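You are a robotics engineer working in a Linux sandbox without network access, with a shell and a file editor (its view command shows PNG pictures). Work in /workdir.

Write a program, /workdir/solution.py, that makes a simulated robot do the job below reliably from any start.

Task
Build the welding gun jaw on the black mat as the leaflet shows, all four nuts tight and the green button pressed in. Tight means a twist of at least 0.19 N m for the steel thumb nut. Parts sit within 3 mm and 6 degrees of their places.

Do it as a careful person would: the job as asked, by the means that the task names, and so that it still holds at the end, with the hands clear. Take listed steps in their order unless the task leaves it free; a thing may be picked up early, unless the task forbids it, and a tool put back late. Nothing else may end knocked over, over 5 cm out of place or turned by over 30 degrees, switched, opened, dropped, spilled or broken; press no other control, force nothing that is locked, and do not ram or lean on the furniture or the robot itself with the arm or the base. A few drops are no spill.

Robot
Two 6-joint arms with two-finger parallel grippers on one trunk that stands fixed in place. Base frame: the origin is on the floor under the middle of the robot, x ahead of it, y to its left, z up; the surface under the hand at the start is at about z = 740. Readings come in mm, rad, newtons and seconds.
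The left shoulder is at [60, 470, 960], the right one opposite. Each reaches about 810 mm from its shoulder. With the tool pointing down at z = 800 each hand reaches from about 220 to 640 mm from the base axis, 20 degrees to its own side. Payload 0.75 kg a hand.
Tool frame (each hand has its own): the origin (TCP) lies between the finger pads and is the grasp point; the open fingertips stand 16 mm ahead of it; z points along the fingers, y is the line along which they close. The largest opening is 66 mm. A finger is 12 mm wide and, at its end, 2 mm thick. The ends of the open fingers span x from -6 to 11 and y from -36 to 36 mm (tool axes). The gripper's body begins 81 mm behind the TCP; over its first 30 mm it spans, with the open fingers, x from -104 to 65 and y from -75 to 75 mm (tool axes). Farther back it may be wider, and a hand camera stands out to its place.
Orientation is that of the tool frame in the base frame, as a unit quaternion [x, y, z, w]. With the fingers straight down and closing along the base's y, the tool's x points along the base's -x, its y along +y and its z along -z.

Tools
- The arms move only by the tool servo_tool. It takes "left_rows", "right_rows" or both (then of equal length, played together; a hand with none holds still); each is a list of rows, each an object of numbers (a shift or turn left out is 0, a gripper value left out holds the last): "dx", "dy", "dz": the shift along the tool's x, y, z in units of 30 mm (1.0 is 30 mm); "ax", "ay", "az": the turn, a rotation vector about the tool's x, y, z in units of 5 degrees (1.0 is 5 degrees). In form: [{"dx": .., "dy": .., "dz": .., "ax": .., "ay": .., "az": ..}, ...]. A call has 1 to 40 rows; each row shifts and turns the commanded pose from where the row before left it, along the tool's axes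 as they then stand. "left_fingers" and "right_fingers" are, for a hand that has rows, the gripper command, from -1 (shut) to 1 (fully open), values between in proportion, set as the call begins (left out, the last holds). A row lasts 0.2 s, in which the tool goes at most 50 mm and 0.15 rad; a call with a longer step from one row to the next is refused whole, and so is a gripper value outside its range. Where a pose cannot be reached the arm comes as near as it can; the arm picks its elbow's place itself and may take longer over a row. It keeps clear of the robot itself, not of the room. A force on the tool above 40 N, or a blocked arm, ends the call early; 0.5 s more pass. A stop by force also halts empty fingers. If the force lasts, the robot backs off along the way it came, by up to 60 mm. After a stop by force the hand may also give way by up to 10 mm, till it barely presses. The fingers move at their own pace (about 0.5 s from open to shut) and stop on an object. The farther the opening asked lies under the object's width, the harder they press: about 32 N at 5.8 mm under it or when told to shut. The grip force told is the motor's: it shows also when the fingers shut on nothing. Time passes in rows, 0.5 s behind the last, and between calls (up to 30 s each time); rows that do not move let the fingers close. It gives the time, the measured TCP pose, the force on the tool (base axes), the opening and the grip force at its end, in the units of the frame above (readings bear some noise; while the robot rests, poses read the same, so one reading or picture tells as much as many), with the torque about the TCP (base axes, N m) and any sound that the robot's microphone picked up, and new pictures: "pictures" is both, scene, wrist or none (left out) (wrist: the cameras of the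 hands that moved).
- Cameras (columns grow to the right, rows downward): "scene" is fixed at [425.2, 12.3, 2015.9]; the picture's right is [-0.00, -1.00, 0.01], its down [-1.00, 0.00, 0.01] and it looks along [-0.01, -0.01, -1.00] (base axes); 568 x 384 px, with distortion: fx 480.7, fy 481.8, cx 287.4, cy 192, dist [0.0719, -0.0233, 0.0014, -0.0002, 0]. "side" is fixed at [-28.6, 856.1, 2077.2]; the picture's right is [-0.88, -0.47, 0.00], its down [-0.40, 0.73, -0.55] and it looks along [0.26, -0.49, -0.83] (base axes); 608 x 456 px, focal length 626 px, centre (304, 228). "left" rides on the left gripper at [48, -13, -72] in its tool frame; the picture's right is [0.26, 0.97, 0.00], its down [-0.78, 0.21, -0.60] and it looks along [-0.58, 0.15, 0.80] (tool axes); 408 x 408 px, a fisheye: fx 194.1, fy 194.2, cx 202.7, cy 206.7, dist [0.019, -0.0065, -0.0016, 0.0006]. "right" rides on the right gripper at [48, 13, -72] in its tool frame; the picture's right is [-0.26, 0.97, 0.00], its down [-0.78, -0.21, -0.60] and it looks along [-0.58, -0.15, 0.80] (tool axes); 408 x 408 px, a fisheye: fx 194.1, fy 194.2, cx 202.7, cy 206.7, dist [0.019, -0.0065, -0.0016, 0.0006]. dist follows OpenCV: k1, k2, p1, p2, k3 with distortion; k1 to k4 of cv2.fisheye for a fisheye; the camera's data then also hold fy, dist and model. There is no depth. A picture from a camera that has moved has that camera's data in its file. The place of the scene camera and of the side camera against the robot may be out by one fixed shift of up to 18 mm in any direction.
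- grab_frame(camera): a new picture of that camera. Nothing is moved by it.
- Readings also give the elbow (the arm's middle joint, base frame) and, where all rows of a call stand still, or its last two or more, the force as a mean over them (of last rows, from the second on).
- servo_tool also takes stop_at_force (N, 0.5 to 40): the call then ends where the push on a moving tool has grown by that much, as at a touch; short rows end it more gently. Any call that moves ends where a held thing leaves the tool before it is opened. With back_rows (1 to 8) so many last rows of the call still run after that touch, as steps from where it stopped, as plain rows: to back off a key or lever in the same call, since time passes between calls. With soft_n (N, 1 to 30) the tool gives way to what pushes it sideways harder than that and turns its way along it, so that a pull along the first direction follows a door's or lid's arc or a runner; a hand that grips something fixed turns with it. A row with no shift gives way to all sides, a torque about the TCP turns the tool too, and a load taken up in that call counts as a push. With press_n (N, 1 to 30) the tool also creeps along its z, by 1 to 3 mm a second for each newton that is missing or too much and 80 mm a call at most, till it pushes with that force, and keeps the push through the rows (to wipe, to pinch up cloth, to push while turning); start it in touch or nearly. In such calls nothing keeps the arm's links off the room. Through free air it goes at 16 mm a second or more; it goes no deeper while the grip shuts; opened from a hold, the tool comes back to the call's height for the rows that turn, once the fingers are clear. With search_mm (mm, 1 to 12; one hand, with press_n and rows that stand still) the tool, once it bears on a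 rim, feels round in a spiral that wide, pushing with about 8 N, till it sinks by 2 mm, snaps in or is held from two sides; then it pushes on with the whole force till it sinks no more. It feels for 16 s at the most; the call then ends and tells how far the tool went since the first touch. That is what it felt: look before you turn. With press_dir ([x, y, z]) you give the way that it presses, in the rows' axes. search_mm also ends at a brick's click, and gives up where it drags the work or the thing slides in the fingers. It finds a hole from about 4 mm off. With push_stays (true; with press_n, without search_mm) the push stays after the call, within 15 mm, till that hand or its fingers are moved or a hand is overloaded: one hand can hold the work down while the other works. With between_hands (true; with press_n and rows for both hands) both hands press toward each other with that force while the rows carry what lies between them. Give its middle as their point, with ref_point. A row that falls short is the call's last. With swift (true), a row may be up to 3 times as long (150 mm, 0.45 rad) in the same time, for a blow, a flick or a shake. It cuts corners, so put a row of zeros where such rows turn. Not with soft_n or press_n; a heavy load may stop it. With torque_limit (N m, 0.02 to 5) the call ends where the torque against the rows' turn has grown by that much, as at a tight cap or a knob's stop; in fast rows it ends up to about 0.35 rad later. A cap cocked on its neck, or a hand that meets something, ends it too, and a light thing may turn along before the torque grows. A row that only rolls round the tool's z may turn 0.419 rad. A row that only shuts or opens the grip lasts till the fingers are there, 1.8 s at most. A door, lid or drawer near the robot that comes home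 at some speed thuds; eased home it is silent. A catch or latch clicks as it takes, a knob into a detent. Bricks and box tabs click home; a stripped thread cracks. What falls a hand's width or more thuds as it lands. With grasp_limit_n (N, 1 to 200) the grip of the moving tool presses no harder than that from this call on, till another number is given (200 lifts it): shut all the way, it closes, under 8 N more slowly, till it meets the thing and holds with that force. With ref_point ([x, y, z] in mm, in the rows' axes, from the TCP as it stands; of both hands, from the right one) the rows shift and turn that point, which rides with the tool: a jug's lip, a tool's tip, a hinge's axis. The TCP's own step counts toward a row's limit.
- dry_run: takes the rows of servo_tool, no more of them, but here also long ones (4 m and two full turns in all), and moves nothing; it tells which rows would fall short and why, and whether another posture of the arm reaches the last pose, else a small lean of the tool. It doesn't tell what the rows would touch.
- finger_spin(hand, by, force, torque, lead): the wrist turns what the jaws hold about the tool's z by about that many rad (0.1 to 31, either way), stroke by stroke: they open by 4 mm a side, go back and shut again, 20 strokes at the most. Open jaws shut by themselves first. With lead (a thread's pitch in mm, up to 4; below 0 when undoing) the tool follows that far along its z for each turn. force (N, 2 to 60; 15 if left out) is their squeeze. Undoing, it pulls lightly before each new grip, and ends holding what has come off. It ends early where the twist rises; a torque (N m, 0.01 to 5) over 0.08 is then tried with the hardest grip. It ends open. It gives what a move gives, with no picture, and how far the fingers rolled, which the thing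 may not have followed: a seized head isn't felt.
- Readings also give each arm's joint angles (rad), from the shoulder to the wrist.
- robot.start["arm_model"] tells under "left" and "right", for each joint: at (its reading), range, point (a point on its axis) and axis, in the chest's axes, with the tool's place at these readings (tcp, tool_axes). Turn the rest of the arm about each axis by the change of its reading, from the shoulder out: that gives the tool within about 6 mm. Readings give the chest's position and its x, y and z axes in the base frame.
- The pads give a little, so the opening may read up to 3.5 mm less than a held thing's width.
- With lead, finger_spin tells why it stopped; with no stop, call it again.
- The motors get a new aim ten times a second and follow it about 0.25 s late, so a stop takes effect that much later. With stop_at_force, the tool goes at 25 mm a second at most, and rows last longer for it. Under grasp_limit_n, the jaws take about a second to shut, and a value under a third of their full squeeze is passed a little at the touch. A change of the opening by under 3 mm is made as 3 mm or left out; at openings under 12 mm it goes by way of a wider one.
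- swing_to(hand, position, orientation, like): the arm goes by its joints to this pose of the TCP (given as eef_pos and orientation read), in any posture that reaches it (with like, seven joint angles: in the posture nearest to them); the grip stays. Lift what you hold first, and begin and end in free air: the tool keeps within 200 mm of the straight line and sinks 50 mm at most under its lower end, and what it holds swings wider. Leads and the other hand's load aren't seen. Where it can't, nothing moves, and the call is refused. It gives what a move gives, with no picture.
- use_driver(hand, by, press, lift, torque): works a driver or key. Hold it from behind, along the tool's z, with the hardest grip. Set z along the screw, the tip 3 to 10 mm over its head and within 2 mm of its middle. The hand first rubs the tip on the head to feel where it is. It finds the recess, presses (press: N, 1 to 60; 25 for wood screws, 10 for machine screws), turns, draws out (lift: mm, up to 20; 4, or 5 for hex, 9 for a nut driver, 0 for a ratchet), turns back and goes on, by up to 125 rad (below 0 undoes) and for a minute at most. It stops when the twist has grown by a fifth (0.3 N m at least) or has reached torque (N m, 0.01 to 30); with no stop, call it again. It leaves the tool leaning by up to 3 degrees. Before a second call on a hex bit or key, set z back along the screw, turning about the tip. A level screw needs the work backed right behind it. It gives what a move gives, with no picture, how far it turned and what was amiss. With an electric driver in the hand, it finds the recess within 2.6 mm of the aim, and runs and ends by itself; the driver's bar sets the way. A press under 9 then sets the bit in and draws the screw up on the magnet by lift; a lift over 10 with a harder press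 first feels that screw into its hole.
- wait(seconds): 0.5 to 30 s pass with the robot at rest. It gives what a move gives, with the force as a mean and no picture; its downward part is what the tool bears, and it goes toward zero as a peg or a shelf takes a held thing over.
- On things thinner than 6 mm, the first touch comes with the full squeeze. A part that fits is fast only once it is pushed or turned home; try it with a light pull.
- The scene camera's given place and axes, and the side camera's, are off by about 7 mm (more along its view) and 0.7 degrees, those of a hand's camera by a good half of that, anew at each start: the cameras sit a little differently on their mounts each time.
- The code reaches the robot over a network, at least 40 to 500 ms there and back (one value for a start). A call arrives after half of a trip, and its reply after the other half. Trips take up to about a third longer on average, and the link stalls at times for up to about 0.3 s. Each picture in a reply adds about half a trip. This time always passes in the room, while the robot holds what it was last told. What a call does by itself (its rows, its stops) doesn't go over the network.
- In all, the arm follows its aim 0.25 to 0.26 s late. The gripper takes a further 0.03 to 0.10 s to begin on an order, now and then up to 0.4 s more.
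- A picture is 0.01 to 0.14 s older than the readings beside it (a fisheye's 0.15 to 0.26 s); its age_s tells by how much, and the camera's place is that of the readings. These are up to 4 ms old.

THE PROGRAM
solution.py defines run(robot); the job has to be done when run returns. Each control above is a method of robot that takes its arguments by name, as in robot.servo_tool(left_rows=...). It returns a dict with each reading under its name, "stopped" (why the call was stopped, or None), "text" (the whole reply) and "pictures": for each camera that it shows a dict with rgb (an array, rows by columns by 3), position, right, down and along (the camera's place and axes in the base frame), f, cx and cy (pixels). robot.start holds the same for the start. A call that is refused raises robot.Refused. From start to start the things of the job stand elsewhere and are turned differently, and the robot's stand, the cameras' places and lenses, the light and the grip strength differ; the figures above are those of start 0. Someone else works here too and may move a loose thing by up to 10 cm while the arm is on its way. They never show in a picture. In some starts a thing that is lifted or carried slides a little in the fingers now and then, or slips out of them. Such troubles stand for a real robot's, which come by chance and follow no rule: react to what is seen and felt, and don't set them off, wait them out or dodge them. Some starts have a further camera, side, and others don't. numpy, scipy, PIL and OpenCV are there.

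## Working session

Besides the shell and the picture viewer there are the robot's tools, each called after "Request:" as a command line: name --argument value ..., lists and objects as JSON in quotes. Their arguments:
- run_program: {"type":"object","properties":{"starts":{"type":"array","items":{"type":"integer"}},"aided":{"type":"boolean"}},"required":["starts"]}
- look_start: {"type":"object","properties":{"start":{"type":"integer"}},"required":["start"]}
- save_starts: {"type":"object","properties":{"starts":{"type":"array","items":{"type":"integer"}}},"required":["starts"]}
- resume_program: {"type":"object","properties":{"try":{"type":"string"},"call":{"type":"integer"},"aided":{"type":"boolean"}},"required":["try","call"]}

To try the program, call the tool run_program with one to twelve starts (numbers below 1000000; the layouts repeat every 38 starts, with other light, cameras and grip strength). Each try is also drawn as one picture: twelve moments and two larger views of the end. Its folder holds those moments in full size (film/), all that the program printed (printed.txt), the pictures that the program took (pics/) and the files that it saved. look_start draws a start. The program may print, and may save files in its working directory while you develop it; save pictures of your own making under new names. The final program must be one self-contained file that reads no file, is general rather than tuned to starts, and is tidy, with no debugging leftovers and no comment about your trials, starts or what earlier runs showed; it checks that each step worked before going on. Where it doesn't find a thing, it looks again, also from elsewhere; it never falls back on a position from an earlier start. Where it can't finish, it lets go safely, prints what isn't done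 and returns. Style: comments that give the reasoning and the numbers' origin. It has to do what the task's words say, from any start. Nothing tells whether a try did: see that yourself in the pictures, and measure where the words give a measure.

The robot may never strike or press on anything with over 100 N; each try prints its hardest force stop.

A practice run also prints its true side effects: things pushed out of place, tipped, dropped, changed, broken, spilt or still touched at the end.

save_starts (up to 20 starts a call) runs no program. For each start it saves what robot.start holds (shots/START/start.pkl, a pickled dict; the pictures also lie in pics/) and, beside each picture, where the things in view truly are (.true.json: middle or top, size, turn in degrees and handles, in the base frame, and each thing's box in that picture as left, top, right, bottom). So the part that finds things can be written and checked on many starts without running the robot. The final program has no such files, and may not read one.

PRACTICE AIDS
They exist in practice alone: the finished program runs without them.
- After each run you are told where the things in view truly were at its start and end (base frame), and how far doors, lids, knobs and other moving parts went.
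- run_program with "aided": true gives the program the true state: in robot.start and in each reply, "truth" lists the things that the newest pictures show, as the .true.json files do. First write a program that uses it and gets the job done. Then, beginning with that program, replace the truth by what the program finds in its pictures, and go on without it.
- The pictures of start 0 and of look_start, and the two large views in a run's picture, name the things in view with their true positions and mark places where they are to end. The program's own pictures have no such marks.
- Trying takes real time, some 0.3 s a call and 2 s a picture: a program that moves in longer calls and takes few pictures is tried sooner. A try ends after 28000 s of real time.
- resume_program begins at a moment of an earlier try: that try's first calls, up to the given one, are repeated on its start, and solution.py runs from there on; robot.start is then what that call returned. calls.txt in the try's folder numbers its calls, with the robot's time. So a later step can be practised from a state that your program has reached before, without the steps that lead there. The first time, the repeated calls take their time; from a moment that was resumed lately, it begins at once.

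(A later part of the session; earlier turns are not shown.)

```bash
cd /workdir; cat src/d_belief.py src/f_eyes.py
```

```text
# ----------------------------------------------------------------------------------------------
# What is known: one Kalman filter over the arms' errors, the cameras' mounts and all things' poses
# ----------------------------------------------------------------------------------------------
def spread(mm, degrees):
    """Covariance of a pose from standard deviations (one number or three each)."""
    return np.diag(np.r_[np.broadcast_to(mm, 3), np.broadcast_to(degrees, 3) * DEG] ** 2)


def carry(lever):
    """Takes a small shift and turn at one point of a body to the point lever away."""
    M = np.eye(6)
    M[:3, 3:] = -cross_matrix(lever)
    return M


def both(R):
    return np.kron(np.eye(2), R)


class Frame:
    """An uncertain pose, given in a parent frame or in the base frame."""

    def __init__(self, belief, T, covariance, parent=None):
        self.belief, self.local, self.parent = belief, T, parent
        belief.add(self, covariance)

    @property
    def T(self):
        return self.local if self.parent is None else self.parent.T @ self.local

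    def absorb(self, step):
        self.local = nudged(self.local, step)

    def slopes(self):
        """Shift and turn of this frame in the base frame for a step in the filter's state."""
        if self.parent is None:
            J = np.zeros((6, len(self.belief.P)))
            J[:, self.slot] = np.eye(6)
            return J
        outer = self.parent.T
        J = carry(outer[:3, :3] @ self.local[:3, 3]) @ self.parent.slopes()
        J[:, self.slot] += both(outer[:3, :3])
        return J

    def slopes_against(self, other):
        return self.slopes() - carry(self.T[:3, 3] - other.T[:3, 3]) @ other.slopes()

    def hang_on(self, parent):
        """From now on this frame moves with parent (None: it stays where it is)."""
        T = self.T
        J = self.slopes() if parent is None else both(parent.T[:3, :3].T) @ self.slopes_against(parent)
        self.belief.replace(self, J)
        self.local, self.parent = T if parent is None else inverse(parent.T) @ T, parent

    def loosen(self, covariance):
        self.belief.P[self.slot, self.slot] += covariance

    def reset(self, T, covariance, parent=None):
        self.belief.replace(self, np.zeros((6, len(self.belief.P))))
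        self.local, self.parent = T, parent
        self.loosen(covariance)


class Thing(Frame):
    def __init__(self, belief, kind, T, covariance, parent=None):
        super().__init__(belief, T, covariance, parent)
        self.kind, self.shape = kind, kind.shape
        self.sure = True  # its pose is good enough to steady a picture by
        self.built = False

    @property
    def middle(self):
        return apply(self.T, self.shape.middle)

    @property
    def cloud(self):
        return apply(self.T, self.shape.cloud)

    def wobble(self, mm, degrees):
        """A covariance for this thing; a turned part's spin about its own axis never shows, so it gets none."""
        keep = np.eye(6)
        if self.kind.profile:
            keep[3:, 3:] -= np.outer(self.local[:3, 2], self.local[:3, 2])
        return keep @ spread(mm, degrees) @ keep


class Belief:
    def __init__(self):
        self.P = np.zeros((0, 0))
        self.members = []
        self.random = np.random.default_rng(0)

    def add(self, member, covariance):
        n = len(self.P)
        member.slot, member.prior = slice(n, n + len(covariance)), covariance
        self.P = np.pad(self.P, (0, len(covariance)))
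        self.P[member.slot, member.slot] = covariance
        self.members.append(member)

    def remove(self, member):
        self.members.remove(member)
        keep = np.delete(np.arange(len(self.P)), member.slot)
        self.P, n = self.P[np.ix_(keep, keep)], 0
        for other in self.members:
            size = other.slot.stop - other.slot.start
            other.slot, n = slice(n, n + size), n + size

    def replace(self, member, J):
        """The member's error becomes J times the present state's."""
        rows = J @ self.P
        rows[:, member.slot] = rows @ J.T
        self.P[member.slot], self.P[:, member.slot] = rows, rows.T

    def absorb(self, step):
        for member in self.members:
            member.absorb(step[member.slot])

    def observe(self, J, miss, sigma):
        """A direct measurement: J times the state's error equals miss, give or take sigma."""
        PJ = self.P @ J.T
        gain = np.linalg.solve(J @ PJ + np.diag(np.broadcast_to(sigma, len(J)) ** 2), PJ.T).T
        self.P -= gain @ PJ.T
        self.absorb(gain @ miss)

    def snapshot(self, frame):
        """A new frame that keeps frame's present pose, and still gains from all that is learned later."""
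        copy = Frame(self, np.eye(4), np.zeros((6, 6)), frame)
        copy.hang_on(None)
        return copy


class Match:
    """Fits the lines of some things to the edges in some pictures; keep() then teaches the filter.

    sightings: (view, thing, lines) triples. The unknowns are the shift and turn of each thing
    against each view, with the covariance that the filter gives them.
    """
    FLOOR = spread(0.12, 0.12)  # what lens and model errors leave open, however many edges agree

    def __init__(self, belief, sightings):
        self.belief, self.sightings = belief, sightings
        self.A = np.vstack([thing.slopes_against(view.frame) for view, thing, _ in sightings])
        self.C = self.A @ belief.P @ self.A.T
        self.steps = np.zeros(len(self.A))
        self.lay()

    def lay(self):
        """Projects the lines as the present steps have them."""
        self.laid = []
        for (view, thing, lines), step in zip(self.sightings, self.steps.reshape(-1, 6)):
            R, origin = rot(step[3:]), thing.T[:3, 3]
            arms = (lines["points"] - origin) @ R.T
            at, normals, g = view.across(origin + step[:3] + arms, lines["tangents"] @ R.T)
            # Points closer than 3 px see the same pixels; inner edges are fainter than outlines.
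            weights = np.minimum(1, norm(g)) * np.where(lines["outline"], 1, 0.7)
            self.laid.append((view, at, normals, np.c_[g, np.cross(arms, g)], weights))

    def search(self, width=1.0):
        """Random search through all that the covariance allows, narrowing round the best draws."""
        values, vectors = np.linalg.eigh(self.C * width ** 2)
        L = vectors * np.sqrt(np.maximum(values, 0))
        G = np.vstack([J @ L[6 * k:6 * k + 6] for k, (*_, J, _) in enumerate(self.laid)])
        _, sizes, basis = np.linalg.svd(G / np.sqrt(len(G)), full_matrices=False)
        basis = basis[sizes > 0.25][:12]
        if not len(basis) or norm(sizes) < 0.7:
            return
        G, reach = G @ basis.T, int(np.clip(3 * norm(sizes) + 3, 6, 36))
        pick = self.belief.random.permutation(len(G))[:500]
        offsets, clarity, weights = (np.concatenate(c)[pick] for c in zip(*(
            (*view.edges_near(at, normals, reach, 7), w) for view, at, normals, _, w in self.laid)))
        G, grid = G[pick].astype(np.float32), np.arange(-2 * reach, 2 * reach + 1, dtype=np.float32) / 2
        elite = np.zeros((1, len(basis)))
        blurs = np.geomspace(np.clip(norm(sizes) / 3, 1, 3), 0.8, 5)
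        for blur, count, jitter in zip(blurs, (2500, 900, 700, 500, 400), (1, 0.3, 0.15, 0.08, 0.04)):
            merit = (clarity[..., None] * np.exp(-0.5 * ((offsets[..., None] - grid) / blur) ** 2)).max(1)
            merit = (merit - merit.mean(1, keepdims=True)) * weights[:, None]
            draws = elite[np.arange(count) % len(elite)] + self.belief.random.normal(size=(count, len(basis))) * np.minimum(
                1, jitter * sizes[0] / sizes[:len(basis)]) ** 0.5 * jitter ** 0.5
            draws[:len(elite)] = elite
            cells = np.clip(np.rint(2 * draws.astype(np.float32) @ G.T).astype(np.int32) + 2 * reach, 0, 4 * reach)
            scores = merit[np.arange(len(G)), cells].sum(1) - 0.6 * (draws ** 2).sum(1)
            elite = draws[np.argsort(-scores)[:int(4 + 16 * jitter)]]
        self.steps = L @ basis.T @ elite[0]
        self.lay()

    def refine(self, blurs=(1.6, 1.2, 0.8, 0.6)):
        """Gauss-Newton steps on the nearest clear edges, those far off counting less and less."""
        size = len(self.C)
        for blur in blurs:
            self.H, self.b, self.support = np.zeros((size, size)), np.zeros(size), []
            for k, (view, at, normals, J, weights) in enumerate(self.laid):
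                offsets, clarity = view.edges_near(at, normals, 4, 3)
                best = (clarity * np.exp(-0.125 * (offsets / blur) ** 2)).argmax(1)[:, None]
                miss, clarity = (np.take_along_axis(a, best, 1)[:, 0] for a in (offsets, clarity))
                w = weights * clarity / (1 + (miss / blur) ** 2) ** 2 / 0.6 ** 2
                cell = slice(6 * k, 6 * k + 6)
                H, b = J.T @ (J * w[:, None]), J.T @ (w * (miss + J @ self.steps[cell]))
                soften = np.linalg.inv(np.eye(6) + H @ self.FLOOR)
                self.H[cell, cell], self.b[cell] = soften @ H, soften @ b
                self.support.append((weights @ (clarity * (abs(miss) < 1.2)), weights.sum()))
            self.pull = np.linalg.solve(np.eye(size) + self.H @ self.C, self.b)
            self.steps = self.C @ self.pull
            self.lay()
        return self

    def share(self, thing=None):
        """The share of the lines (of one thing) that have a clear edge on them."""
        found, total = np.sum([s for s, (_, t, _) in zip(self.support, self.sightings) if thing in (None, t)], 0)
        return found / (total + 1e-9)

    def surprise(self):
        """How many standard deviations the fit lies from what was believed."""
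        return np.sqrt(max(self.pull @ self.steps, 0))

    def keep(self):
        PA = self.belief.P @ self.A.T
        P = self.belief.P - PA @ np.linalg.solve(np.eye(len(self.C)) + self.H @ self.C, self.H) @ PA.T
        self.belief.P = (P + P.T) / 2
        self.belief.absorb(PA @ self.pull)
        for view, thing, _ in self.sightings:
            view.used.add(thing)


# ----------------------------------------------------------------------------------------------
# Following known things in the hand cameras' pictures
# ----------------------------------------------------------------------------------------------
RESTING = spread((0, 0, 0.3), (0.15, 0.15, 0))  # what is open about the height and lean of a thing on a level top
FINGER_KINDS = {side: Kind("finger", shape.pieces) for side, shape in FINGERS.items()}


class Scene(Belief):
    def __init__(self):
        super().__init__()
        self.things, self.views = [], []

    def put(self, kind, T, covariance, parent=None):
        self.things.append(Thing(self, kind, T, covariance, parent))
        return self.things[-1]

    def forget(self, thing):
        self.things.remove(thing)
        self.remove(thing)

    def all(self, *kinds):
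        return [thing for thing in self.things if thing.kind in kinds]

    def one(self, kind):
        return next(iter(self.all(kind)), None)

    def take(self, arm, picture):
        """Makes a view of a picture from this arm's camera at its present pose."""
        view = View(picture)
        view.arm, view.q, view.width, view.frame = arm, arm.q, arm.width, self.snapshot(arm.camera)
        self.screen(view)
        self.views.append(view)
        return view

    def screen(self, view):
        back = inverse(view.arm.camera.local)
        view.screens = [(shape, back @ T, 0.8) for shape, T in view.arm.pieces(view.width)[:3]]

    def drop_views(self):
        """Pictures hold only until something is moved."""
        while self.views:
            self.remove(self.views.pop().frame)

    def sightings(self, view, things, farthest=430, least=6):
        """(view, thing, lines) for those of things that show enough in a view."""
        things = [t for t in things if norm(t.middle - view.eye) < farthest + t.shape.radius]
        tables = [view.lines_of(t.shape, t.T) for t in things]
        tables = [some(lines, norm(lines["points"] - view.eye) < farthest) for lines in tables]
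        if not tables:
            return []
        others = [(t.shape, t.T) for t in self.things if t.kind is not MAT]
        seen = view.sees(np.vstack([lines["points"] for lines in tables]), others)
        parts = np.split(seen, np.cumsum([len(lines["points"]) for lines in tables])[:-1])
        return [(view, t, some(lines, ok)) for t, lines, ok in zip(things, tables, parts) if ok.sum() >= least]

    def fit(self, views, things, width=1.0, **limits):
        """The best match of things to views, or None if none of them shows."""
        sightings = [s for view in views for s in self.sightings(view, [t for t in things if t not in view.used], **limits)]
        if not sightings:
            return None
        match = Match(self, sightings)
        match.search(width)
        return match.refine()

    def calibrate(self, views):
        """Finds a camera's true place on its hand from the fingers' outlines in its pictures."""
        arm = views[0].arm
        for attempt in range(3):
            fingers, sightings = [], []
            for view in views:
                view.screens = []
                pair = [Thing(self, FINGER_KINDS[s], inverse(arm.camera.local) @ pose((0, s * view.width / 2, 0)), np.zeros((6, 6)), view.frame)
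                        for s in (1, -1)]
                for finger in pair:
                    # The finger is exactly known on the tool, so against the camera it has the mount's error.
                    against = arm.tool.slopes_against(arm.camera)
                    lever = arm.tool.T[:3, :3] @ (arm.camera.local @ finger.local)[:3, 3]
                    self.replace(finger, both(arm.camera.T[:3, :3].T) @ carry(lever) @ against)
                    lines = view.lines_of(finger.shape, finger.T)
                    axes = (view.T @ inverse(arm.camera.local))[:3, :3]
                    outward, height = lines["outward"] @ axes, apply(inverse(finger.T), lines["points"])[:, 2]
                    # Only the blade's and the knuckle's outlines stand against the bench.
                    clear = lines["outline"] & ((lines["piece"] == 0) & (height > -30) | (lines["piece"] == 1) & (outward[:, [0, 2]] > 0).all(1))
                    clear[clear] = view.sees(lines["points"][clear], [(f.shape, f.T) for f in pair])
                    sightings.append((view, finger, some(lines, clear)))
                fingers += pair
            match = Match(self, sightings)
            match.search(1.0 + 0.2 * attempt)
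            good = match.refine((2.5, 2, 1.5, 1, 0.8, 0.6)).share() > 0.62
            if good:
                match.keep()
                arm.camera.prior = self.P[arm.camera.slot, arm.camera.slot].copy()
            for finger in fingers:
                self.remove(finger)
            for view in views:
                self.screen(view)
                view.used -= set(fingers)
            if good:
                return match.share()
        return 0

    def steady(self, view, leave_out=()):
        """Corrects a view's pose (and with it the arm's) by the things that are known for sure."""
        things = [t for t in self.things if t.sure and t not in leave_out]
        for width in (1.0, 1.6):
            match = self.fit([view], things, width)
            if match is None:
                return False
            # A thing that has been moved, or is mostly hidden by something unknown, has to stay out of it.
            agreeing = [s for s in match.sightings if match.share(s[1]) > 0.35]
            if match.share() > 0.4 and agreeing:
                if len(agreeing) < len(match.sightings):
                    steps = [step for step, s in zip(match.steps.reshape(-1, 6), match.sightings) if match.share(s[1]) > 0.35]
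                    match = Match(self, agreeing)
                    match.steps = np.concatenate(steps)
                    match.lay()
                    match.refine((0.8, 0.6))
                match.keep()
                return match
        return False
```

```bash
cd /workdir; cat src/e_arm.py
```

```text
# ----------------------------------------------------------------------------------------------
# The arms. Link lengths and ranges are those of robot.start["arm_model"].
# ----------------------------------------------------------------------------------------------
ELBOW = np.array([59.55, 0, 300])
UPPER_ARM, KINK, FOREARM, HAND = norm(ELBOW), np.arctan2(ELBOW[0], ELBOW[2]), 300.0, 199.8
# A little inside the ranges, and away from a straight elbow or wrist, where rows fall short.
LOWEST = np.array([-170, -95, 11.2 + 19, -120, 14, -168]) * DEG
HIGHEST = np.array([170, 66, 165, 120, 121, 168]) * DEG
OPEN = 66.0
DOWN = np.diag([-1.0, 1, -1])


class Trouble(Exception):
    """A step has not worked; whoever catches this looks again."""


def quaternion_to_matrix(q):
    q = unit(q) * np.sign(q[3] or 1)
    return rot(unit(q[:3]) * 2 * np.arctan2(norm(q[:3]), q[3]))


def matrix_to_quaternion(R):
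    v = rotvec(R)
    return [*(unit(v) * np.sin(norm(v) / 2)), np.cos(norm(v) / 2)]


class Tool(Frame):
    """Where a tool truly is, given its joint readings.

    The readings miss the truth by six joint offsets, four joints' sag under gravity and a shifted,
    tilted shoulder mount. What these leave (about 1 mm) is this frame's own error, which holds
    nearby and fades as the arm moves on.
    """
    LOCAL = spread(0.9, 0.22)

    class Errors:
        def __init__(self, belief):
            self.values = np.zeros(16)
            belief.add(self, np.diag(np.r_[np.array([1.8, 1.8, 1.8, 2.5, 2, 2, 0.5, 0.5, 0.5, 0.5]) * DEG, 3, 3, 3, [0.4 * DEG] * 3] ** 2))

        def absorb(self, step):
            self.values += step

    def __init__(self, belief, shoulder, q):
        super().__init__(belief, None, self.LOCAL)
        self.shoulder, self.q, self.rest, self.errors = shoulder, q, np.zeros(6), self.Errors(belief)
        self.payload = 0.0  # kg between the fingers
        self.absorb(np.zeros(6))

    def chain(self, q):
        """The pose that joint angles q give a flawless arm, and each joint's place and axis."""
        waist = rot(Z * q[0])
        upper = waist @ rot(Y * q[1])
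        lower = upper @ rot(Y * q[2])
        rolled = lower @ rot(Z * q[3])
        R = rolled @ rot(Y * q[4]) @ rot(Z * q[5])
        elbow = self.shoulder + upper @ ELBOW
        wrist = elbow + FOREARM * lower[:, 2]
        return (pose(wrist + HAND * R[:, 2], R), np.array([self.shoulder, self.shoulder, elbow, wrist, wrist, wrist]),
                np.array([Z, waist[:, 1], upper[:, 1], lower[:, 2], rolled[:, 1], R[:, 2]]))

    def solve(self, T):
        """The flawless arm's joint angles for one or many poses, elbow up (straight if out of reach)."""
        x, y, z = np.moveaxis(T[..., :3, 3] - HAND * T[..., :3, 2] - self.shoulder, -1, 0)
        bend = np.arccos(np.clip((x * x + y * y + z * z - UPPER_ARM ** 2 - FOREARM ** 2) / (2 * UPPER_ARM * FOREARM), -1, 1))
        waist = np.arctan2(y, x)
        pitch = np.arctan2(np.hypot(x, y), z) - np.arctan2(FOREARM * np.sin(bend), UPPER_ARM + FOREARM * np.cos(bend)) + bend
        side = np.stack([-np.sin(waist), np.cos(waist), 0 * waist], -1)
        ahead = np.stack([np.cos(waist) * np.sin(pitch), np.sin(waist) * np.sin(pitch), np.cos(pitch)], -1)
        M = np.stack([np.cross(side, ahead), side, ahead], -2) @ T[..., :3, :3]
        return np.stack([waist, pitch - bend - KINK, bend + KINK, np.arctan2(M[..., 1, 2], M[..., 0, 2]),
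                         np.arccos(np.clip(M[..., 2, 2], -1, 1)), np.arctan2(M[..., 2, 1], -M[..., 2, 0])], -1)

    def loads(self, q, links=1.0):
        """Gravity's torque (N m) on each joint, from the payload and about 0.8, 0.8 and 1 kg in the three links."""
        T, places, axes = self.chain(q)
        centres = np.array([(places[1] + places[2]) / 2, (places[2] + places[3]) / 2, (places[3] + T[:3, 3]) / 2, T[:3, 3]])
        masses = np.c_[links * np.array([[0, 0, 0], [0.8, 0.8, 1], [0, 0.8, 1], [0, 0, 1], [0, 0, 1], [0, 0, 0]]), np.full(6, self.payload)]
        moments = masses @ centres - masses.sum(1, keepdims=True) * places
        return 9.8e-3 * (moments[:, 0] * axes[:, 1] - moments[:, 1] * axes[:, 0])

    def bent(self, q):
        return self.errors.values[:6] + np.r_[0, self.errors.values[6:10], 0] * self.loads(q)

    def mount(self):
        return nudged(pose(self.shoulder), self.errors.values[10:]) @ pose(-self.shoulder)

    def truly(self, q):
        return nudged(self.mount() @ self.chain(q + self.bent(q))[0], self.rest)

    def readings_for(self, T):
        """The joint readings at which the tool is truly at T."""
        q = self.solve(inverse(self.mount()) @ nudged(T, -self.rest))
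        return q - self.bent(q)

    def slack(self, T):
        """How far (rad) the joints stay inside their working ranges at one or many poses; below 0 is out of reach."""
        q = self.solve(inverse(self.mount()) @ T)
        read = q - self.bent(self.q)
        return np.minimum(np.minimum(read - LOWEST, HIGHEST - read).min(-1), q[..., 2] - LOWEST[2])

    def absorb(self, step):
        self.rest = self.rest + step
        self.known = None

    @property
    def T(self):
        if self.known is None:
            self.known = self.truly(self.q)
        return self.known

    def slopes(self):
        J = super().slopes()
        T, places, axes = self.chain(self.q + self.bent(self.q))
        joints = np.c_[np.cross(axes, T[:3, 3] - places), axes].T
        J[:, self.errors.slot] = np.c_[joints, (joints * self.loads(self.q))[:, 1:5], carry(T[:3, 3] - self.shoulder)]
        return J

    def moved_to(self, q):
        way = norm(q - self.q)
        if way > 1e-4:
            stays = np.exp(-way / (30 * DEG))
            J = np.zeros((6, len(self.belief.P)))
            J[:, self.slot] = stays * np.eye(6)
            self.belief.replace(self, J)
            # The second term is the encoders' step of 0.088 degrees.
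            self.loosen((1 - stays ** 2) * self.LOCAL + spread(0.2, 0.04))
            self.q, self.rest, self.known = q, stays * self.rest, None


class Arm:
    """Moves one hand to true poses, allowing for the joints' friction."""

    def __init__(self, robot, belief, side):
        self.robot, self.side = robot, side
        self.sign = 1 if side == "left" else -1
        start = robot.start
        self.tool = Tool(belief, np.array([60.0, 470 * self.sign, 960]), self.angles(start))
        told = pose(start[side + "_eef_pos"], quaternion_to_matrix(start[side + "_orientation"]))
        self.lens_box = inverse(told) @ View(start["pictures"][side]).told
        self.camera = Frame(belief, self.lens_box, spread((3.2, 2.5, 3.8), 0.35), self.tool)
        self.wood, self.calibrated = None, False  # the bench's colour in this camera; whether its mount is known
        self.aim = None  # the commanded pose, while it is known
        self.learned, self.droop = np.zeros((2, 6)), np.zeros(6)
        self.lean = np.zeros(6)  # which way each joint was last drawn
        self.held, self.held_width = None, 0.0
        self.read(start)

    def angles(self, reply):
        q = np.array(reply[self.side + "_joint angles"])[[0, 1, 3, 4, 5, 6]]
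        return q * [-self.sign, 1, 1, -self.sign, 1, -self.sign]

    def read(self, reply):
        self.reply = reply
        self.tool.moved_to(self.angles(reply))
        self.width = reply[self.side + "_width"]
        self.force = np.array(reply.get(self.side + "_mean force") or reply[self.side + "_force"])
        if reply.get("stopped"):
            self.aim = None
        return reply

    @property
    def T(self):
        return self.tool.T

    @property
    def q(self):
        return self.tool.q

    def radial(self, place):
        """The level direction from the shoulder to a place."""
        return unit((place - self.tool.shoulder) * (1, 1, 0))

    def within_reach(self, T):
        """T, drawn towards the shoulder as far as the elbow needs it."""
        for _ in range(60):
            if self.tool.solve(inverse(self.tool.mount()) @ T)[2] > LOWEST[2]:
                break
            T = shifted(T, -3 * self.radial(T[:3, 3] - HAND * T[:3, 2]))
        return T

    def by_wrist(self, T, point):
        """The small motion (up or down, and a turn about point) after which T needs only the wrist's joints to move.

        They have far less friction than the shoulder and the elbow.
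        """
        present, wanted = (U[:3, 3] - HAND * U[:3, 2] - point for U in (self.T, T))
        rise = (present[2] - np.sqrt(wanted @ wanted - present[:2] @ present[:2])) * Z
        return pose(point + rise, turn_onto(wanted, present - rise)) @ pose(-point)

    def pieces(self, opening):
        """The gripper's shapes with their poses in the tool frame."""
        return [(FINGERS[s], pose((0, s * opening / 2, 0))) for s in (1, -1)] + [(BODY, np.eye(4)), (LENS_BOX, self.lens_box)]

    def play(self, q):
        """Reading minus command of each joint while its angle rises (row 0) or falls (row 1).

        Friction holds a joint anywhere between the two, and grows with the load that it lifts.
        """
        load = self.tool.loads(q)
        rising = [-0.12, 0.22, -0.1, -0.13, -0.12, -0.2]
        falling = [0.18, 0.55 + 0.24 * load[1], 0.8, 0.13, 0.25, 0.2]
        # The motors allow for the links' weight, but not for the payload's.
        yielding = self.tool.loads(q, 0) * (0, 0.2, 0.4, 0.6, 0.6, 0)
        return (np.array([rising, falling]) + yielding) * DEG + self.learned + self.droop

    def command_for(self, q, before):
        """The commanded joint angles that draw the joints from before to q.

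        A joint that hardly has to move keeps its side of the play, since crossing it jolts the arm.
        """
        rising, falling = self.play(q)
        self.lean = np.clip(self.lean + (q - before) / (0.05 * DEG), -1, 1)
        return q - (rising + falling) / 2 - self.lean * (rising - falling) / 2

    def learn(self, q, before):
        """After a free move from before towards q: mends the play of the joints that have moved, or should have."""
        miss = np.clip(self.q - q, -0.8 * DEG, 0.8 * DEG) * (abs(self.lean) == 1) * (np.maximum(abs(self.q - before), abs(q - before)) > 0.15 * DEG)
        self.learned[(self.lean < 0).astype(int), range(6)] += 0.2 * miss
        self.droop += 0.3 * miss

    def rows(self, aims, pace):
        """Rows that take the command through these poses, at most pace mm or pace / 300 rad each."""
        rows = []
        for aim in aims:
            step = gap(self.aim, aim)
            count = int(max(norm(step[:3]) / pace, norm(step[3:]) / min(pace / 300, 0.14))) + 1
            for _ in range(count):
                R = self.aim[:3, :3]
                rows.append(dict(zip(("dx", "dy", "dz", "ax", "ay", "az"), map(float, np.r_[step[:3] / 30 @ R, step[3:] / (5 * DEG) @ R] / count))))
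                self.aim = nudged(self.aim, step / count)
        return rows

    @property
    def emptied(self):
        """Whether what the fingers held has got out of them."""
        return self.held is not None and self.width < self.held_width - 3.5

    def order(self, control, **arguments):
        try:
            return self.read(control(**arguments))
        except self.robot.Refused as refusal:
            self.aim = None
            raise Trouble(f"the {self.side} arm refused: {refusal}")

    def servo(self, rows, opening=None, **options):
        if opening is not None:
            options[self.side + "_fingers"] = float(np.clip(2 * opening / OPEN - 1, -1, 1))
        return self.order(self.robot.servo_tool, **{self.side + "_rows": rows}, **options)

    def push(self, force):
        """Presses straight down for two seconds, which leaves the command unknown."""
        self.aim = None
        return self.servo([{}] * 10, press_n=force, press_dir=list(map(float, -self.T[2, :3])))

    def swing(self, q):
        """Goes to joint readings q by an absolute order, which also makes the command known again."""
        q = self.command_for(q, self.q)
        aim = self.tool.chain(q)[0]
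        like = np.insert(q * [-self.sign, 1, 1, -self.sign, 1, -self.sign], 2, 0)
        self.aim = aim
        self.order(self.robot.swing_to, hand=self.side, position=list(map(float, aim[:3, 3])),
                   orientation=list(map(float, matrix_to_quaternion(aim[:3, :3]))), like=list(map(float, like)))
        if self.aim is None:
            raise Trouble(f"the {self.side} hand was stopped: {self.reply['stopped']}")

    def follow(self, path, pace=45, picture=False, free=True, **options):
        """Follows a path of joint readings; free says that nothing will touch the hand on the way."""
        if self.aim is None:  # after a stop the command is unknown by as much as the joints' play
            self.lean = np.zeros(6)
            self.swing(self.q)
        start = self.q
        rows = self.rows([self.tool.chain(self.command_for(q, before))[0] for q, before in zip(path, [start] + list(path))], pace)
        rows += [{}] * (2 if picture else 1)  # a fisheye's picture is up to 0.26 s old
        while rows:
            call, rows = rows[:40], rows[40:]
            reply = self.servo(call, pictures="wrist" if picture and not rows else "none", **options)
            if reply["stopped"] and "torque_limit" in options and "torque" in reply["stopped"]:
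                break
            if reply["stopped"]:
                raise Trouble(f"the {self.side} hand was stopped: {reply['stopped']}")
        if self.emptied:
            raise Trouble(f"the {self.held.kind.name} has slipped out")
        if free and len(path):
            self.learn(path[-1], start)
        return reply

    def line(self, *poses, step=20.0):
        """Joint readings along straight ways through these true poses, at most step mm apart."""
        path = []
        for T, U in zip((self.T,) + poses, poses):
            way = gap(T, U)
            count = int(max(norm(way[:3]) / step, norm(way[3:]) / max(step / 200, 0.05))) + 1
            path += [self.tool.readings_for(self.within_reach(nudged(T, way * (k + 1) / count))) for k in range(count)]
        return path
```

```bash
cd /workdir; sed -n 1,250p src/g_finder.py
```

```text
# ----------------------------------------------------------------------------------------------
# Finding things whose places are not known
# ----------------------------------------------------------------------------------------------
def wood_colour(views):
    """The bench is most of what a hand's camera sees below it, and the only large thing of its hue."""
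    colours = np.vstack([log_colours(view.rgb[20:200:4, 60:350:4]).reshape(-1, 3) for view in views])
    return np.median(colours[(abs(colours[:, :2] - (0.26, -0.37)) < (0.18, 0.23)).all(1) & (colours[:, 2] > 4.2)], 0)


def tints(rgb, wood):
    """Colours as PAINTS has them; taking off the wood's removes the camera's cast and exposure."""
    return log_colours(rgb) - wood.astype(np.float32)


def likeness(tint, paint, shade=1.0):
    """0 to 1: how well colours suit a paint, from full light to this much of the way to shade."""
    lit, shaded, scatter = np.array(PAINTS[paint], np.float32)
    off, way = (tint - lit) / scatter, (shaded - lit) / scatter * np.float32(shade)
    off -= np.clip(off @ way / (way @ way), 0, 1)[..., None] * way
    return 1 / (1 + (np.einsum("...i,...i", off, off) / 6) ** 2)


class Sheet:
    """A picture as it falls on the bench's plane, where every solid's image is convex."""
    CELL, HALF = 2.0, 165

    def __init__(self, view):
        self.view, self.eye = view, view.eye.copy()
        steps = np.arange(-self.HALF, self.HALF) * self.CELL
        points = np.stack(np.broadcast_arrays(self.eye[0] + steps[:, None], self.eye[1] + steps, TABLE), -1)
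        pixels = view.pixels(points).astype(np.float32)
        self.rgb = cv2.remap(cv2.GaussianBlur(view.rgb, (3, 3), 0.6), pixels, None, cv2.INTER_LINEAR)
        free = view.sees(points[::3, ::3].reshape(-1, 3)).reshape(len(steps) // 3, -1).astype(np.uint8)
        free = cv2.erode(cv2.resize(free, self.rgb.shape[:2], interpolation=cv2.INTER_NEAREST), np.ones((13, 13)))
        # Slanting views are coarse and see less behind things.
        self.weight = (free * np.clip(1.15 - (np.hypot(steps[:, None], steps) / steps[-1]) ** 2 * 1.15, 0, 1)).astype(np.float32)
        self.odd = None

    def channel(self, name):
        if name == "edges":
            return edge_field(self.rgb.astype(np.float32) @ View.MIX.T, lambda slope: self.view.clarity(0.7 * slope))
        return self.odd if name == "odd" else likeness(tints(self.rgb, self.view.arm.wood), name)

    def cells(self, points, parts=1):
        """Where points show, as (column, row), in these parts of a cell."""
        stretch = (self.eye[2] - TABLE) / np.maximum(self.eye[2] - points[:, 2:], 20)
        return np.rint(parts * ((points[:, 1::-1] - self.eye[1::-1]) * stretch / self.CELL + self.HALF)).astype(np.int32)

    def mark_odd(self, things, bench):
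        """Marks the colours and edges that the known things don't account for."""
        size, near = self.weight.shape, np.ones((3, 3))
        faces, labels, lines = [None, ("wood", 1.0)], np.zeros(size, np.uint8), np.zeros((*size, 3), np.float32)
        cv2.fillConvexPoly(labels, self.cells(bench), 1)
        rim = cv2.polylines(np.zeros(size, np.uint8), [self.cells(bench)], True, 1, 7)
        things = [t for t in things if norm((t.middle - self.eye)[:2]) < self.HALF * self.CELL + t.shape.radius]
        pieces = [(apply(t.T, np.vstack([p.skin[:, :3], p.creases[:, :3]])), p, t.kind) for t in things for p in t.shape.pieces]
        blind = np.zeros(size, np.uint8)
        for points, piece, kind in sorted(pieces, key=lambda entry: entry[0][:, 2].max() + (entry[1].paint == "hole")):
            outline = cv2.convexHull(self.cells(points))
            if piece.paint == "hole":
                cv2.fillConvexPoly(labels, cv2.convexHull(self.cells(points[points[:, 2] > points[:, 2].max() - 1.5])), 0)
            elif len(piece.limbs) or kind in (LEAFLET, CYLINDER):  # round metal has highlights and mirror images all over
                cv2.fillConvexPoly(labels if kind is TRAY else blind, outline, int(kind is not TRAY))
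            else:
                top = cv2.convexHull(self.cells(points[points[:, 2] > points[:, 2].max() - 1.5]))
                for polygon, face in ((outline, (piece.paint, 1.3)), (top, (piece.paint, 0.45))):
                    faces += [face] * (face not in faces)
                    cv2.fillConvexPoly(labels, polygon, faces.index(face))
        for thing in things:
            known = self.view.lines_of(thing.shape, thing.T)
            ends = [self.cells(known["points"] + 4 * way * known["tangents"]) for way in (-1, 1)]
            across = unit(np.diff([self.cells(known["points"] + way * known["tangents"], 100) for way in (-1, 1)], axis=0)[0][:, ::-1] * (1, -1))
            for a, b, direction in zip(*ends, doubled(across)):
                cv2.line(lines, tuple(map(int, a)), tuple(map(int, b)), (*map(float, direction), 1), 3)
        tint, field = tints(self.rgb, self.view.arm.wood), self.channel("edges")
        explained = cv2.dilate((labels == 0).astype(np.float32), near)
        for label, face in enumerate(faces[1:], 1):
            explained = np.maximum(explained, likeness(tint, *face) * cv2.dilate((labels == label).astype(np.uint8), near))
        # An edge is accounted for by a known line that runs nearby in the same direction.
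        edges = np.maximum(norm(field) - 1.3 * np.maximum((field * lines[..., :2]).sum(-1), 0), 0)
        self.blind = cv2.dilate(blind, near)
        odd = np.maximum((1 - explained) * (1 - 0.5 * lines[..., 2]), cv2.dilate(edges, np.ones((2, 2))))
        self.odd = (odd * (1 - 0.7 * rim) * (1 - self.blind)).astype(np.float32)


class Relief:
    """What several pictures show at each place of the bench and each height above it."""
    CORNER, SIZE = np.array([150.0, -660]), (345, 700)  # all that the hands can reach

    def __init__(self, views):
        self.sheets = [Sheet(view) for view in views]
        self.layers = {}

    def gather(self, images, level):
        total = np.zeros(self.SIZE + images[0].shape[2:], np.float32)
        for sheet, image in zip(self.sheets, images):
            shrink = 1 - level / (sheet.eye[2] - TABLE)
            row, column = (sheet.eye[:2] - self.CORNER) / Sheet.CELL - Sheet.HALF * shrink
            total += cv2.warpAffine(image, np.array([[shrink, 0, column], [0, shrink, row]]), self.SIZE[::-1])
        return total

    def layer(self, name, level, doubt=0.1):
        """A channel's mean over the pictures that see a place, with a prior of this weight for 'nothing there'."""
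        if (name, level) not in self.layers:
            if name == "seen":
                self.layers[name, level] = self.gather([sheet.weight for sheet in self.sheets], level)
            else:
                images = [(sheet.channel(name).T * sheet.weight.T).T for sheet in self.sheets]
                self.layers[name, level] = (self.gather(images, level).T / (self.layer("seen", level).T + doubt)).T
        return self.layers[name, level]

    def places(self, cells):
        return self.CORNER + np.asarray(cells) * Sheet.CELL

    def cells(self, points):
        return np.rint((points[:, 1::-1] - self.CORNER[::-1]) / Sheet.CELL).astype(np.int32)

    def bench(self):
        """The corners of the bench top as far as it shows."""
        wood = cv2.morphologyEx((self.layer("wood", 0) > 0.45).astype(np.uint8), cv2.MORPH_OPEN, np.ones((7, 7)))
        corners = self.places(cv2.convexHull(np.argwhere(wood).astype(np.int32))[:, 0])
        return np.c_[corners, np.full(len(corners), TABLE)]

    def draw(self, layer, anchors, paint, known, random, count=30000):
        """Poses (x, y, yaw) that lay one of anchors on a place of their paint that no known thing takes."""
        free = np.zeros(self.SIZE, np.uint8)
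        cv2.fillConvexPoly(free, self.cells(self.bench()), 1)
        for thing in known:
            for piece in thing.shape.pieces[:1] if thing.kind in (TRAY, LEAFLET) else thing.shape.pieces:
                if thing.kind in (TRAY, LEAFLET) or piece.paint == paint != "black":
                    cv2.fillConvexPoly(free, cv2.convexHull(self.cells(apply(thing.T, piece.skin[:, :3]))), 0)
        cells = np.argwhere(free & (cv2.blur(layer, (3, 3)) > 0.45))
        if not len(cells):
            return np.zeros((0, 3))
        yaws = random.uniform(-np.pi, np.pi, count)
        arms = np.exp(1j * yaws) * (random.choice(anchors, count)[:, :2] @ (1, 1j))
        return np.c_[self.places(random.choice(cells, count)) - np.c_[arms.real, arms.imag], yaws]

    def search(self, kind, R, level, random, known, beside=None, near=None):
        """Likely poses (score, T) of a large thing that rests with rotation R on this level, off the known things."""
        T = shifted(pose(R=R), -Z * ((kind.shape.cloud @ R[2]).min() - level))
        skin, paints = apply(T, kind.shape.skin[:, :3]), kind.shape.paint
        eye = apply(inverse(T), Z * 1e4)
        up = (kind.shape.skin[:, 3:] @ R[2] > 0.45) & (skin[:, 2] < 45) & ~kind.shape.hides(kind.shape.skin[:, :3], eye)
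        lines = kind.shape.lines(eye)
        lines = some(lines, lines["facing"] & ~kind.shape.hides(lines["points"], eye) & (abs(lines["tangents"] @ R[2]) < 0.5))
        points, across = apply(T, lines["points"]), unit(np.cross(lines["tangents"] @ R.T, Z))
        lines = some(dict(points=points, across=across, outward=unit(lines["outward"] @ R.T * (1, 1, 0))), points[:, 2] < 45)
        # Probes: (layer, points, directions of edges or None, weight). The layers are made at one height each.
        height = lambda points: int(4 * round(np.median(points[:, 2]) / 4))
        pick = random.permutation(len(lines["points"]))[:70]
        probes = [("edges", lines["points"][pick], lines["across"][pick], 1.2)]
        for paint in set(paints[up]):
            probes.append((paint, random.permutation(skin[up & (paints == paint)])[:30], None, (paints[up] == paint).mean() ** 0.5))
        main, anchors = max(probes[1:], key=lambda probe: probe[3])[:2]
        ring = lines["points"][pick] + 7 * lines["outward"][pick]
        ring = ring[~kind.shape.hides(apply(inverse(T), ring * (1, 1, 0)), eye, 3)]
        probes.append((beside, ring, None, 0.7) if beside else (main, ring, None, -0.7))
        layers = [self.layer(name, height(points)) for name, points, _, _ in probes]

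        def score(poses, blur):
            total, (c, s) = 0, np.array([np.cos(poses[:, 2:]), np.sin(poses[:, 2:])], np.float32)
            for layer, (_, points, across, weight) in zip(layers, probes):
                x, y = points[:, :2].T.astype(np.float32) / Sheet.CELL
                origin = ((poses[:, :2] - self.CORNER) / Sheet.CELL).astype(np.float32)
                values = cv2.remap(cv2.GaussianBlur(layer, (0, 0), blur), origin[:, 1:] + s * x + c * y, origin[:, :1] + c * x - s * y, cv2.INTER_LINEAR)
                if across is not None:  # the sheets' columns run along y, their rows along x
                    values = blur * (values * doubled(np.stack([s * across[:, 0] + c * across[:, 1], c * across[:, 0] - s * across[:, 1]], -1))).sum(-1)
                total = total + weight * values.mean(1)
            return total / sum(max(probe[3], 0) for probe in probes)

        poses = self.draw(self.layer(main, height(anchors)), anchors, main, known, random) if near is None else (
            near + random.uniform(-1, 1, (4000, 3)) * (70, 70, 0.35))
        if not len(poses):
            return []
        for blur, keep, jitter in ((2.5, 400, 7), (2, 300, 4), (1.5, 200, 2.5), (1, 100, 1.2), (1, 60, 0)):
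            scores = score(poses, blur)
            order = np.argsort(-scores)
            # One survivor for each neighbourhood of poses, so that the second best place stays in the race.
            _, first = np.unique(np.floor(poses[order] / (12, 12, 0.25)), axis=0, return_index=True)
            best = order[np.sort(first)[:keep]]
            noise = random.normal(size=(25, len(best), 3)) * jitter * (1, 1, 1.5 / kind.shape.radius)
            noise[0] = 0
            found, poses = poses[best], (poses[best] + noise).reshape(-1, 3)
        distinct = []
        for merit, (x, y, yaw) in zip(scores[best], found):
            U = flat_pose(x, y, TABLE, yaw) @ T
            if all(norm(gap(U, other) * [1, 1, 1, 50, 50, 50]) > 20 for _, other in distinct):
                distinct.append((merit, U))
        return distinct[:6]


class Glance:
    """The part of a picture round one place, for trying out what small thing might be there."""
    HALF = 52

    def __init__(self, sheet, place):
        view = self.view = sheet.view
        self.scale = min(1.0, 1.1 * norm(place - view.eye) / view.focal[0])  # close pictures are scaled down to about 1 px a mm
        self.centre = view.pixels(place)
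        steps = np.arange(-self.HALF, self.HALF + 1) / self.scale
        pixels = (self.centre + np.stack(np.meshgrid(steps, steps), -1)).astype(np.float32)
        rgb = cv2.remap(view.rgb, pixels, None, cv2.INTER_LINEAR)
        self.tint = tints(rgb, view.arm.wood)
        self.edges = cv2.GaussianBlur(edge_field(rgb.astype(np.float32) @ View.MIX.T, view.clarity), (3, 3), 0.5)
        cells = ((view.on_level(pixels, TABLE) - sheet.eye)[..., 1::-1] / Sheet.CELL + Sheet.HALF).astype(np.float32)
        self.odd = cv2.remap(cv2.dilate(sheet.odd, np.ones((2, 2))), cells, None, cv2.INTER_LINEAR)
        self.free = cv2.remap(sheet.weight, cells, None, cv2.INTER_NEAREST) > 0
        self.edges *= (self.free * (0.35 + 0.65 * cv2.dilate(self.odd, np.ones((5, 5)))))[..., None]
        self.paints = {}

    def spot(self, points):
        return (self.view.pixels(points) - self.centre) * self.scale + self.HALF

    def paint(self, name):
        if name not in self.paints:
            # Bare metal mirrors its surroundings, so a wall that doesn't stand out says little against it.
            doubt = 0.15 if name == "steel" else 0.4
            fits = likeness(self.tint, name)
            self.paints[name] = ((fits * self.odd * (1 + doubt) - doubt - 0.5 * (1 - fits) * self.odd) * self.free).astype(np.float32)
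        return self.paints[name]

    def merits(self, kind, T, shifts, others=()):
        """The evidence, in px of clear edge, for a thing of this kind at T shifted by each of shifts."""
        shape, view, eye = kind.shape, self.view, apply(inverse(T), self.view.eye)
        lines = view.lines_of(shape, T)
        skin, slant = apply(T, shape.skin[:, :3]), (shape.skin[:, 3:] * unit(eye - shape.skin[:, :3])).sum(1)
        points = np.vstack([lines["points"], skin])
        shown = np.r_[np.ones(len(lines["points"]), bool), slant > 0.25] & ~shape.hides(apply(inverse(T), points), eye)
        if others:
            shown[shown] = view.sees(points[shown], others)
        lines, facing = some(lines, shown[:len(lines["points"])]), shown[len(lines["points"]):]
        per_mm = self.scale * view.focal[0] / norm(eye - shape.middle)
        _, normals, _ = view.across(lines["points"], lines["tangents"])
        lengths = 2.5 * per_mm * norm(np.cross(lines["tangents"], unit(lines["points"] - view.eye)))
        middle = apply(T, shape.middle)
        moves = (self.spot(middle + shifts) - self.spot(middle))[:, None]
        total = (((View.sample(self.edges, self.spot(lines["points"]) + moves) * doubled(normals)).sum(-1) - 0.14) * lengths).sum(1)
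        if facing.any():
            area = cv2.contourArea(cv2.convexHull(self.spot(skin).astype(np.float32))) * facing.sum() / (slant > 0.25).sum()
            total += 0.13 * area * View.sample(self.paint(shape.paint[0]), self.spot(skin[facing]) + moves) @ (slant[facing] / slant[facing].sum())
        return total


class Finder(Scene):
    LOOSE = spread((3, 3, 2.5), (2.5, 2.5, 2))

    def __init__(self):
```

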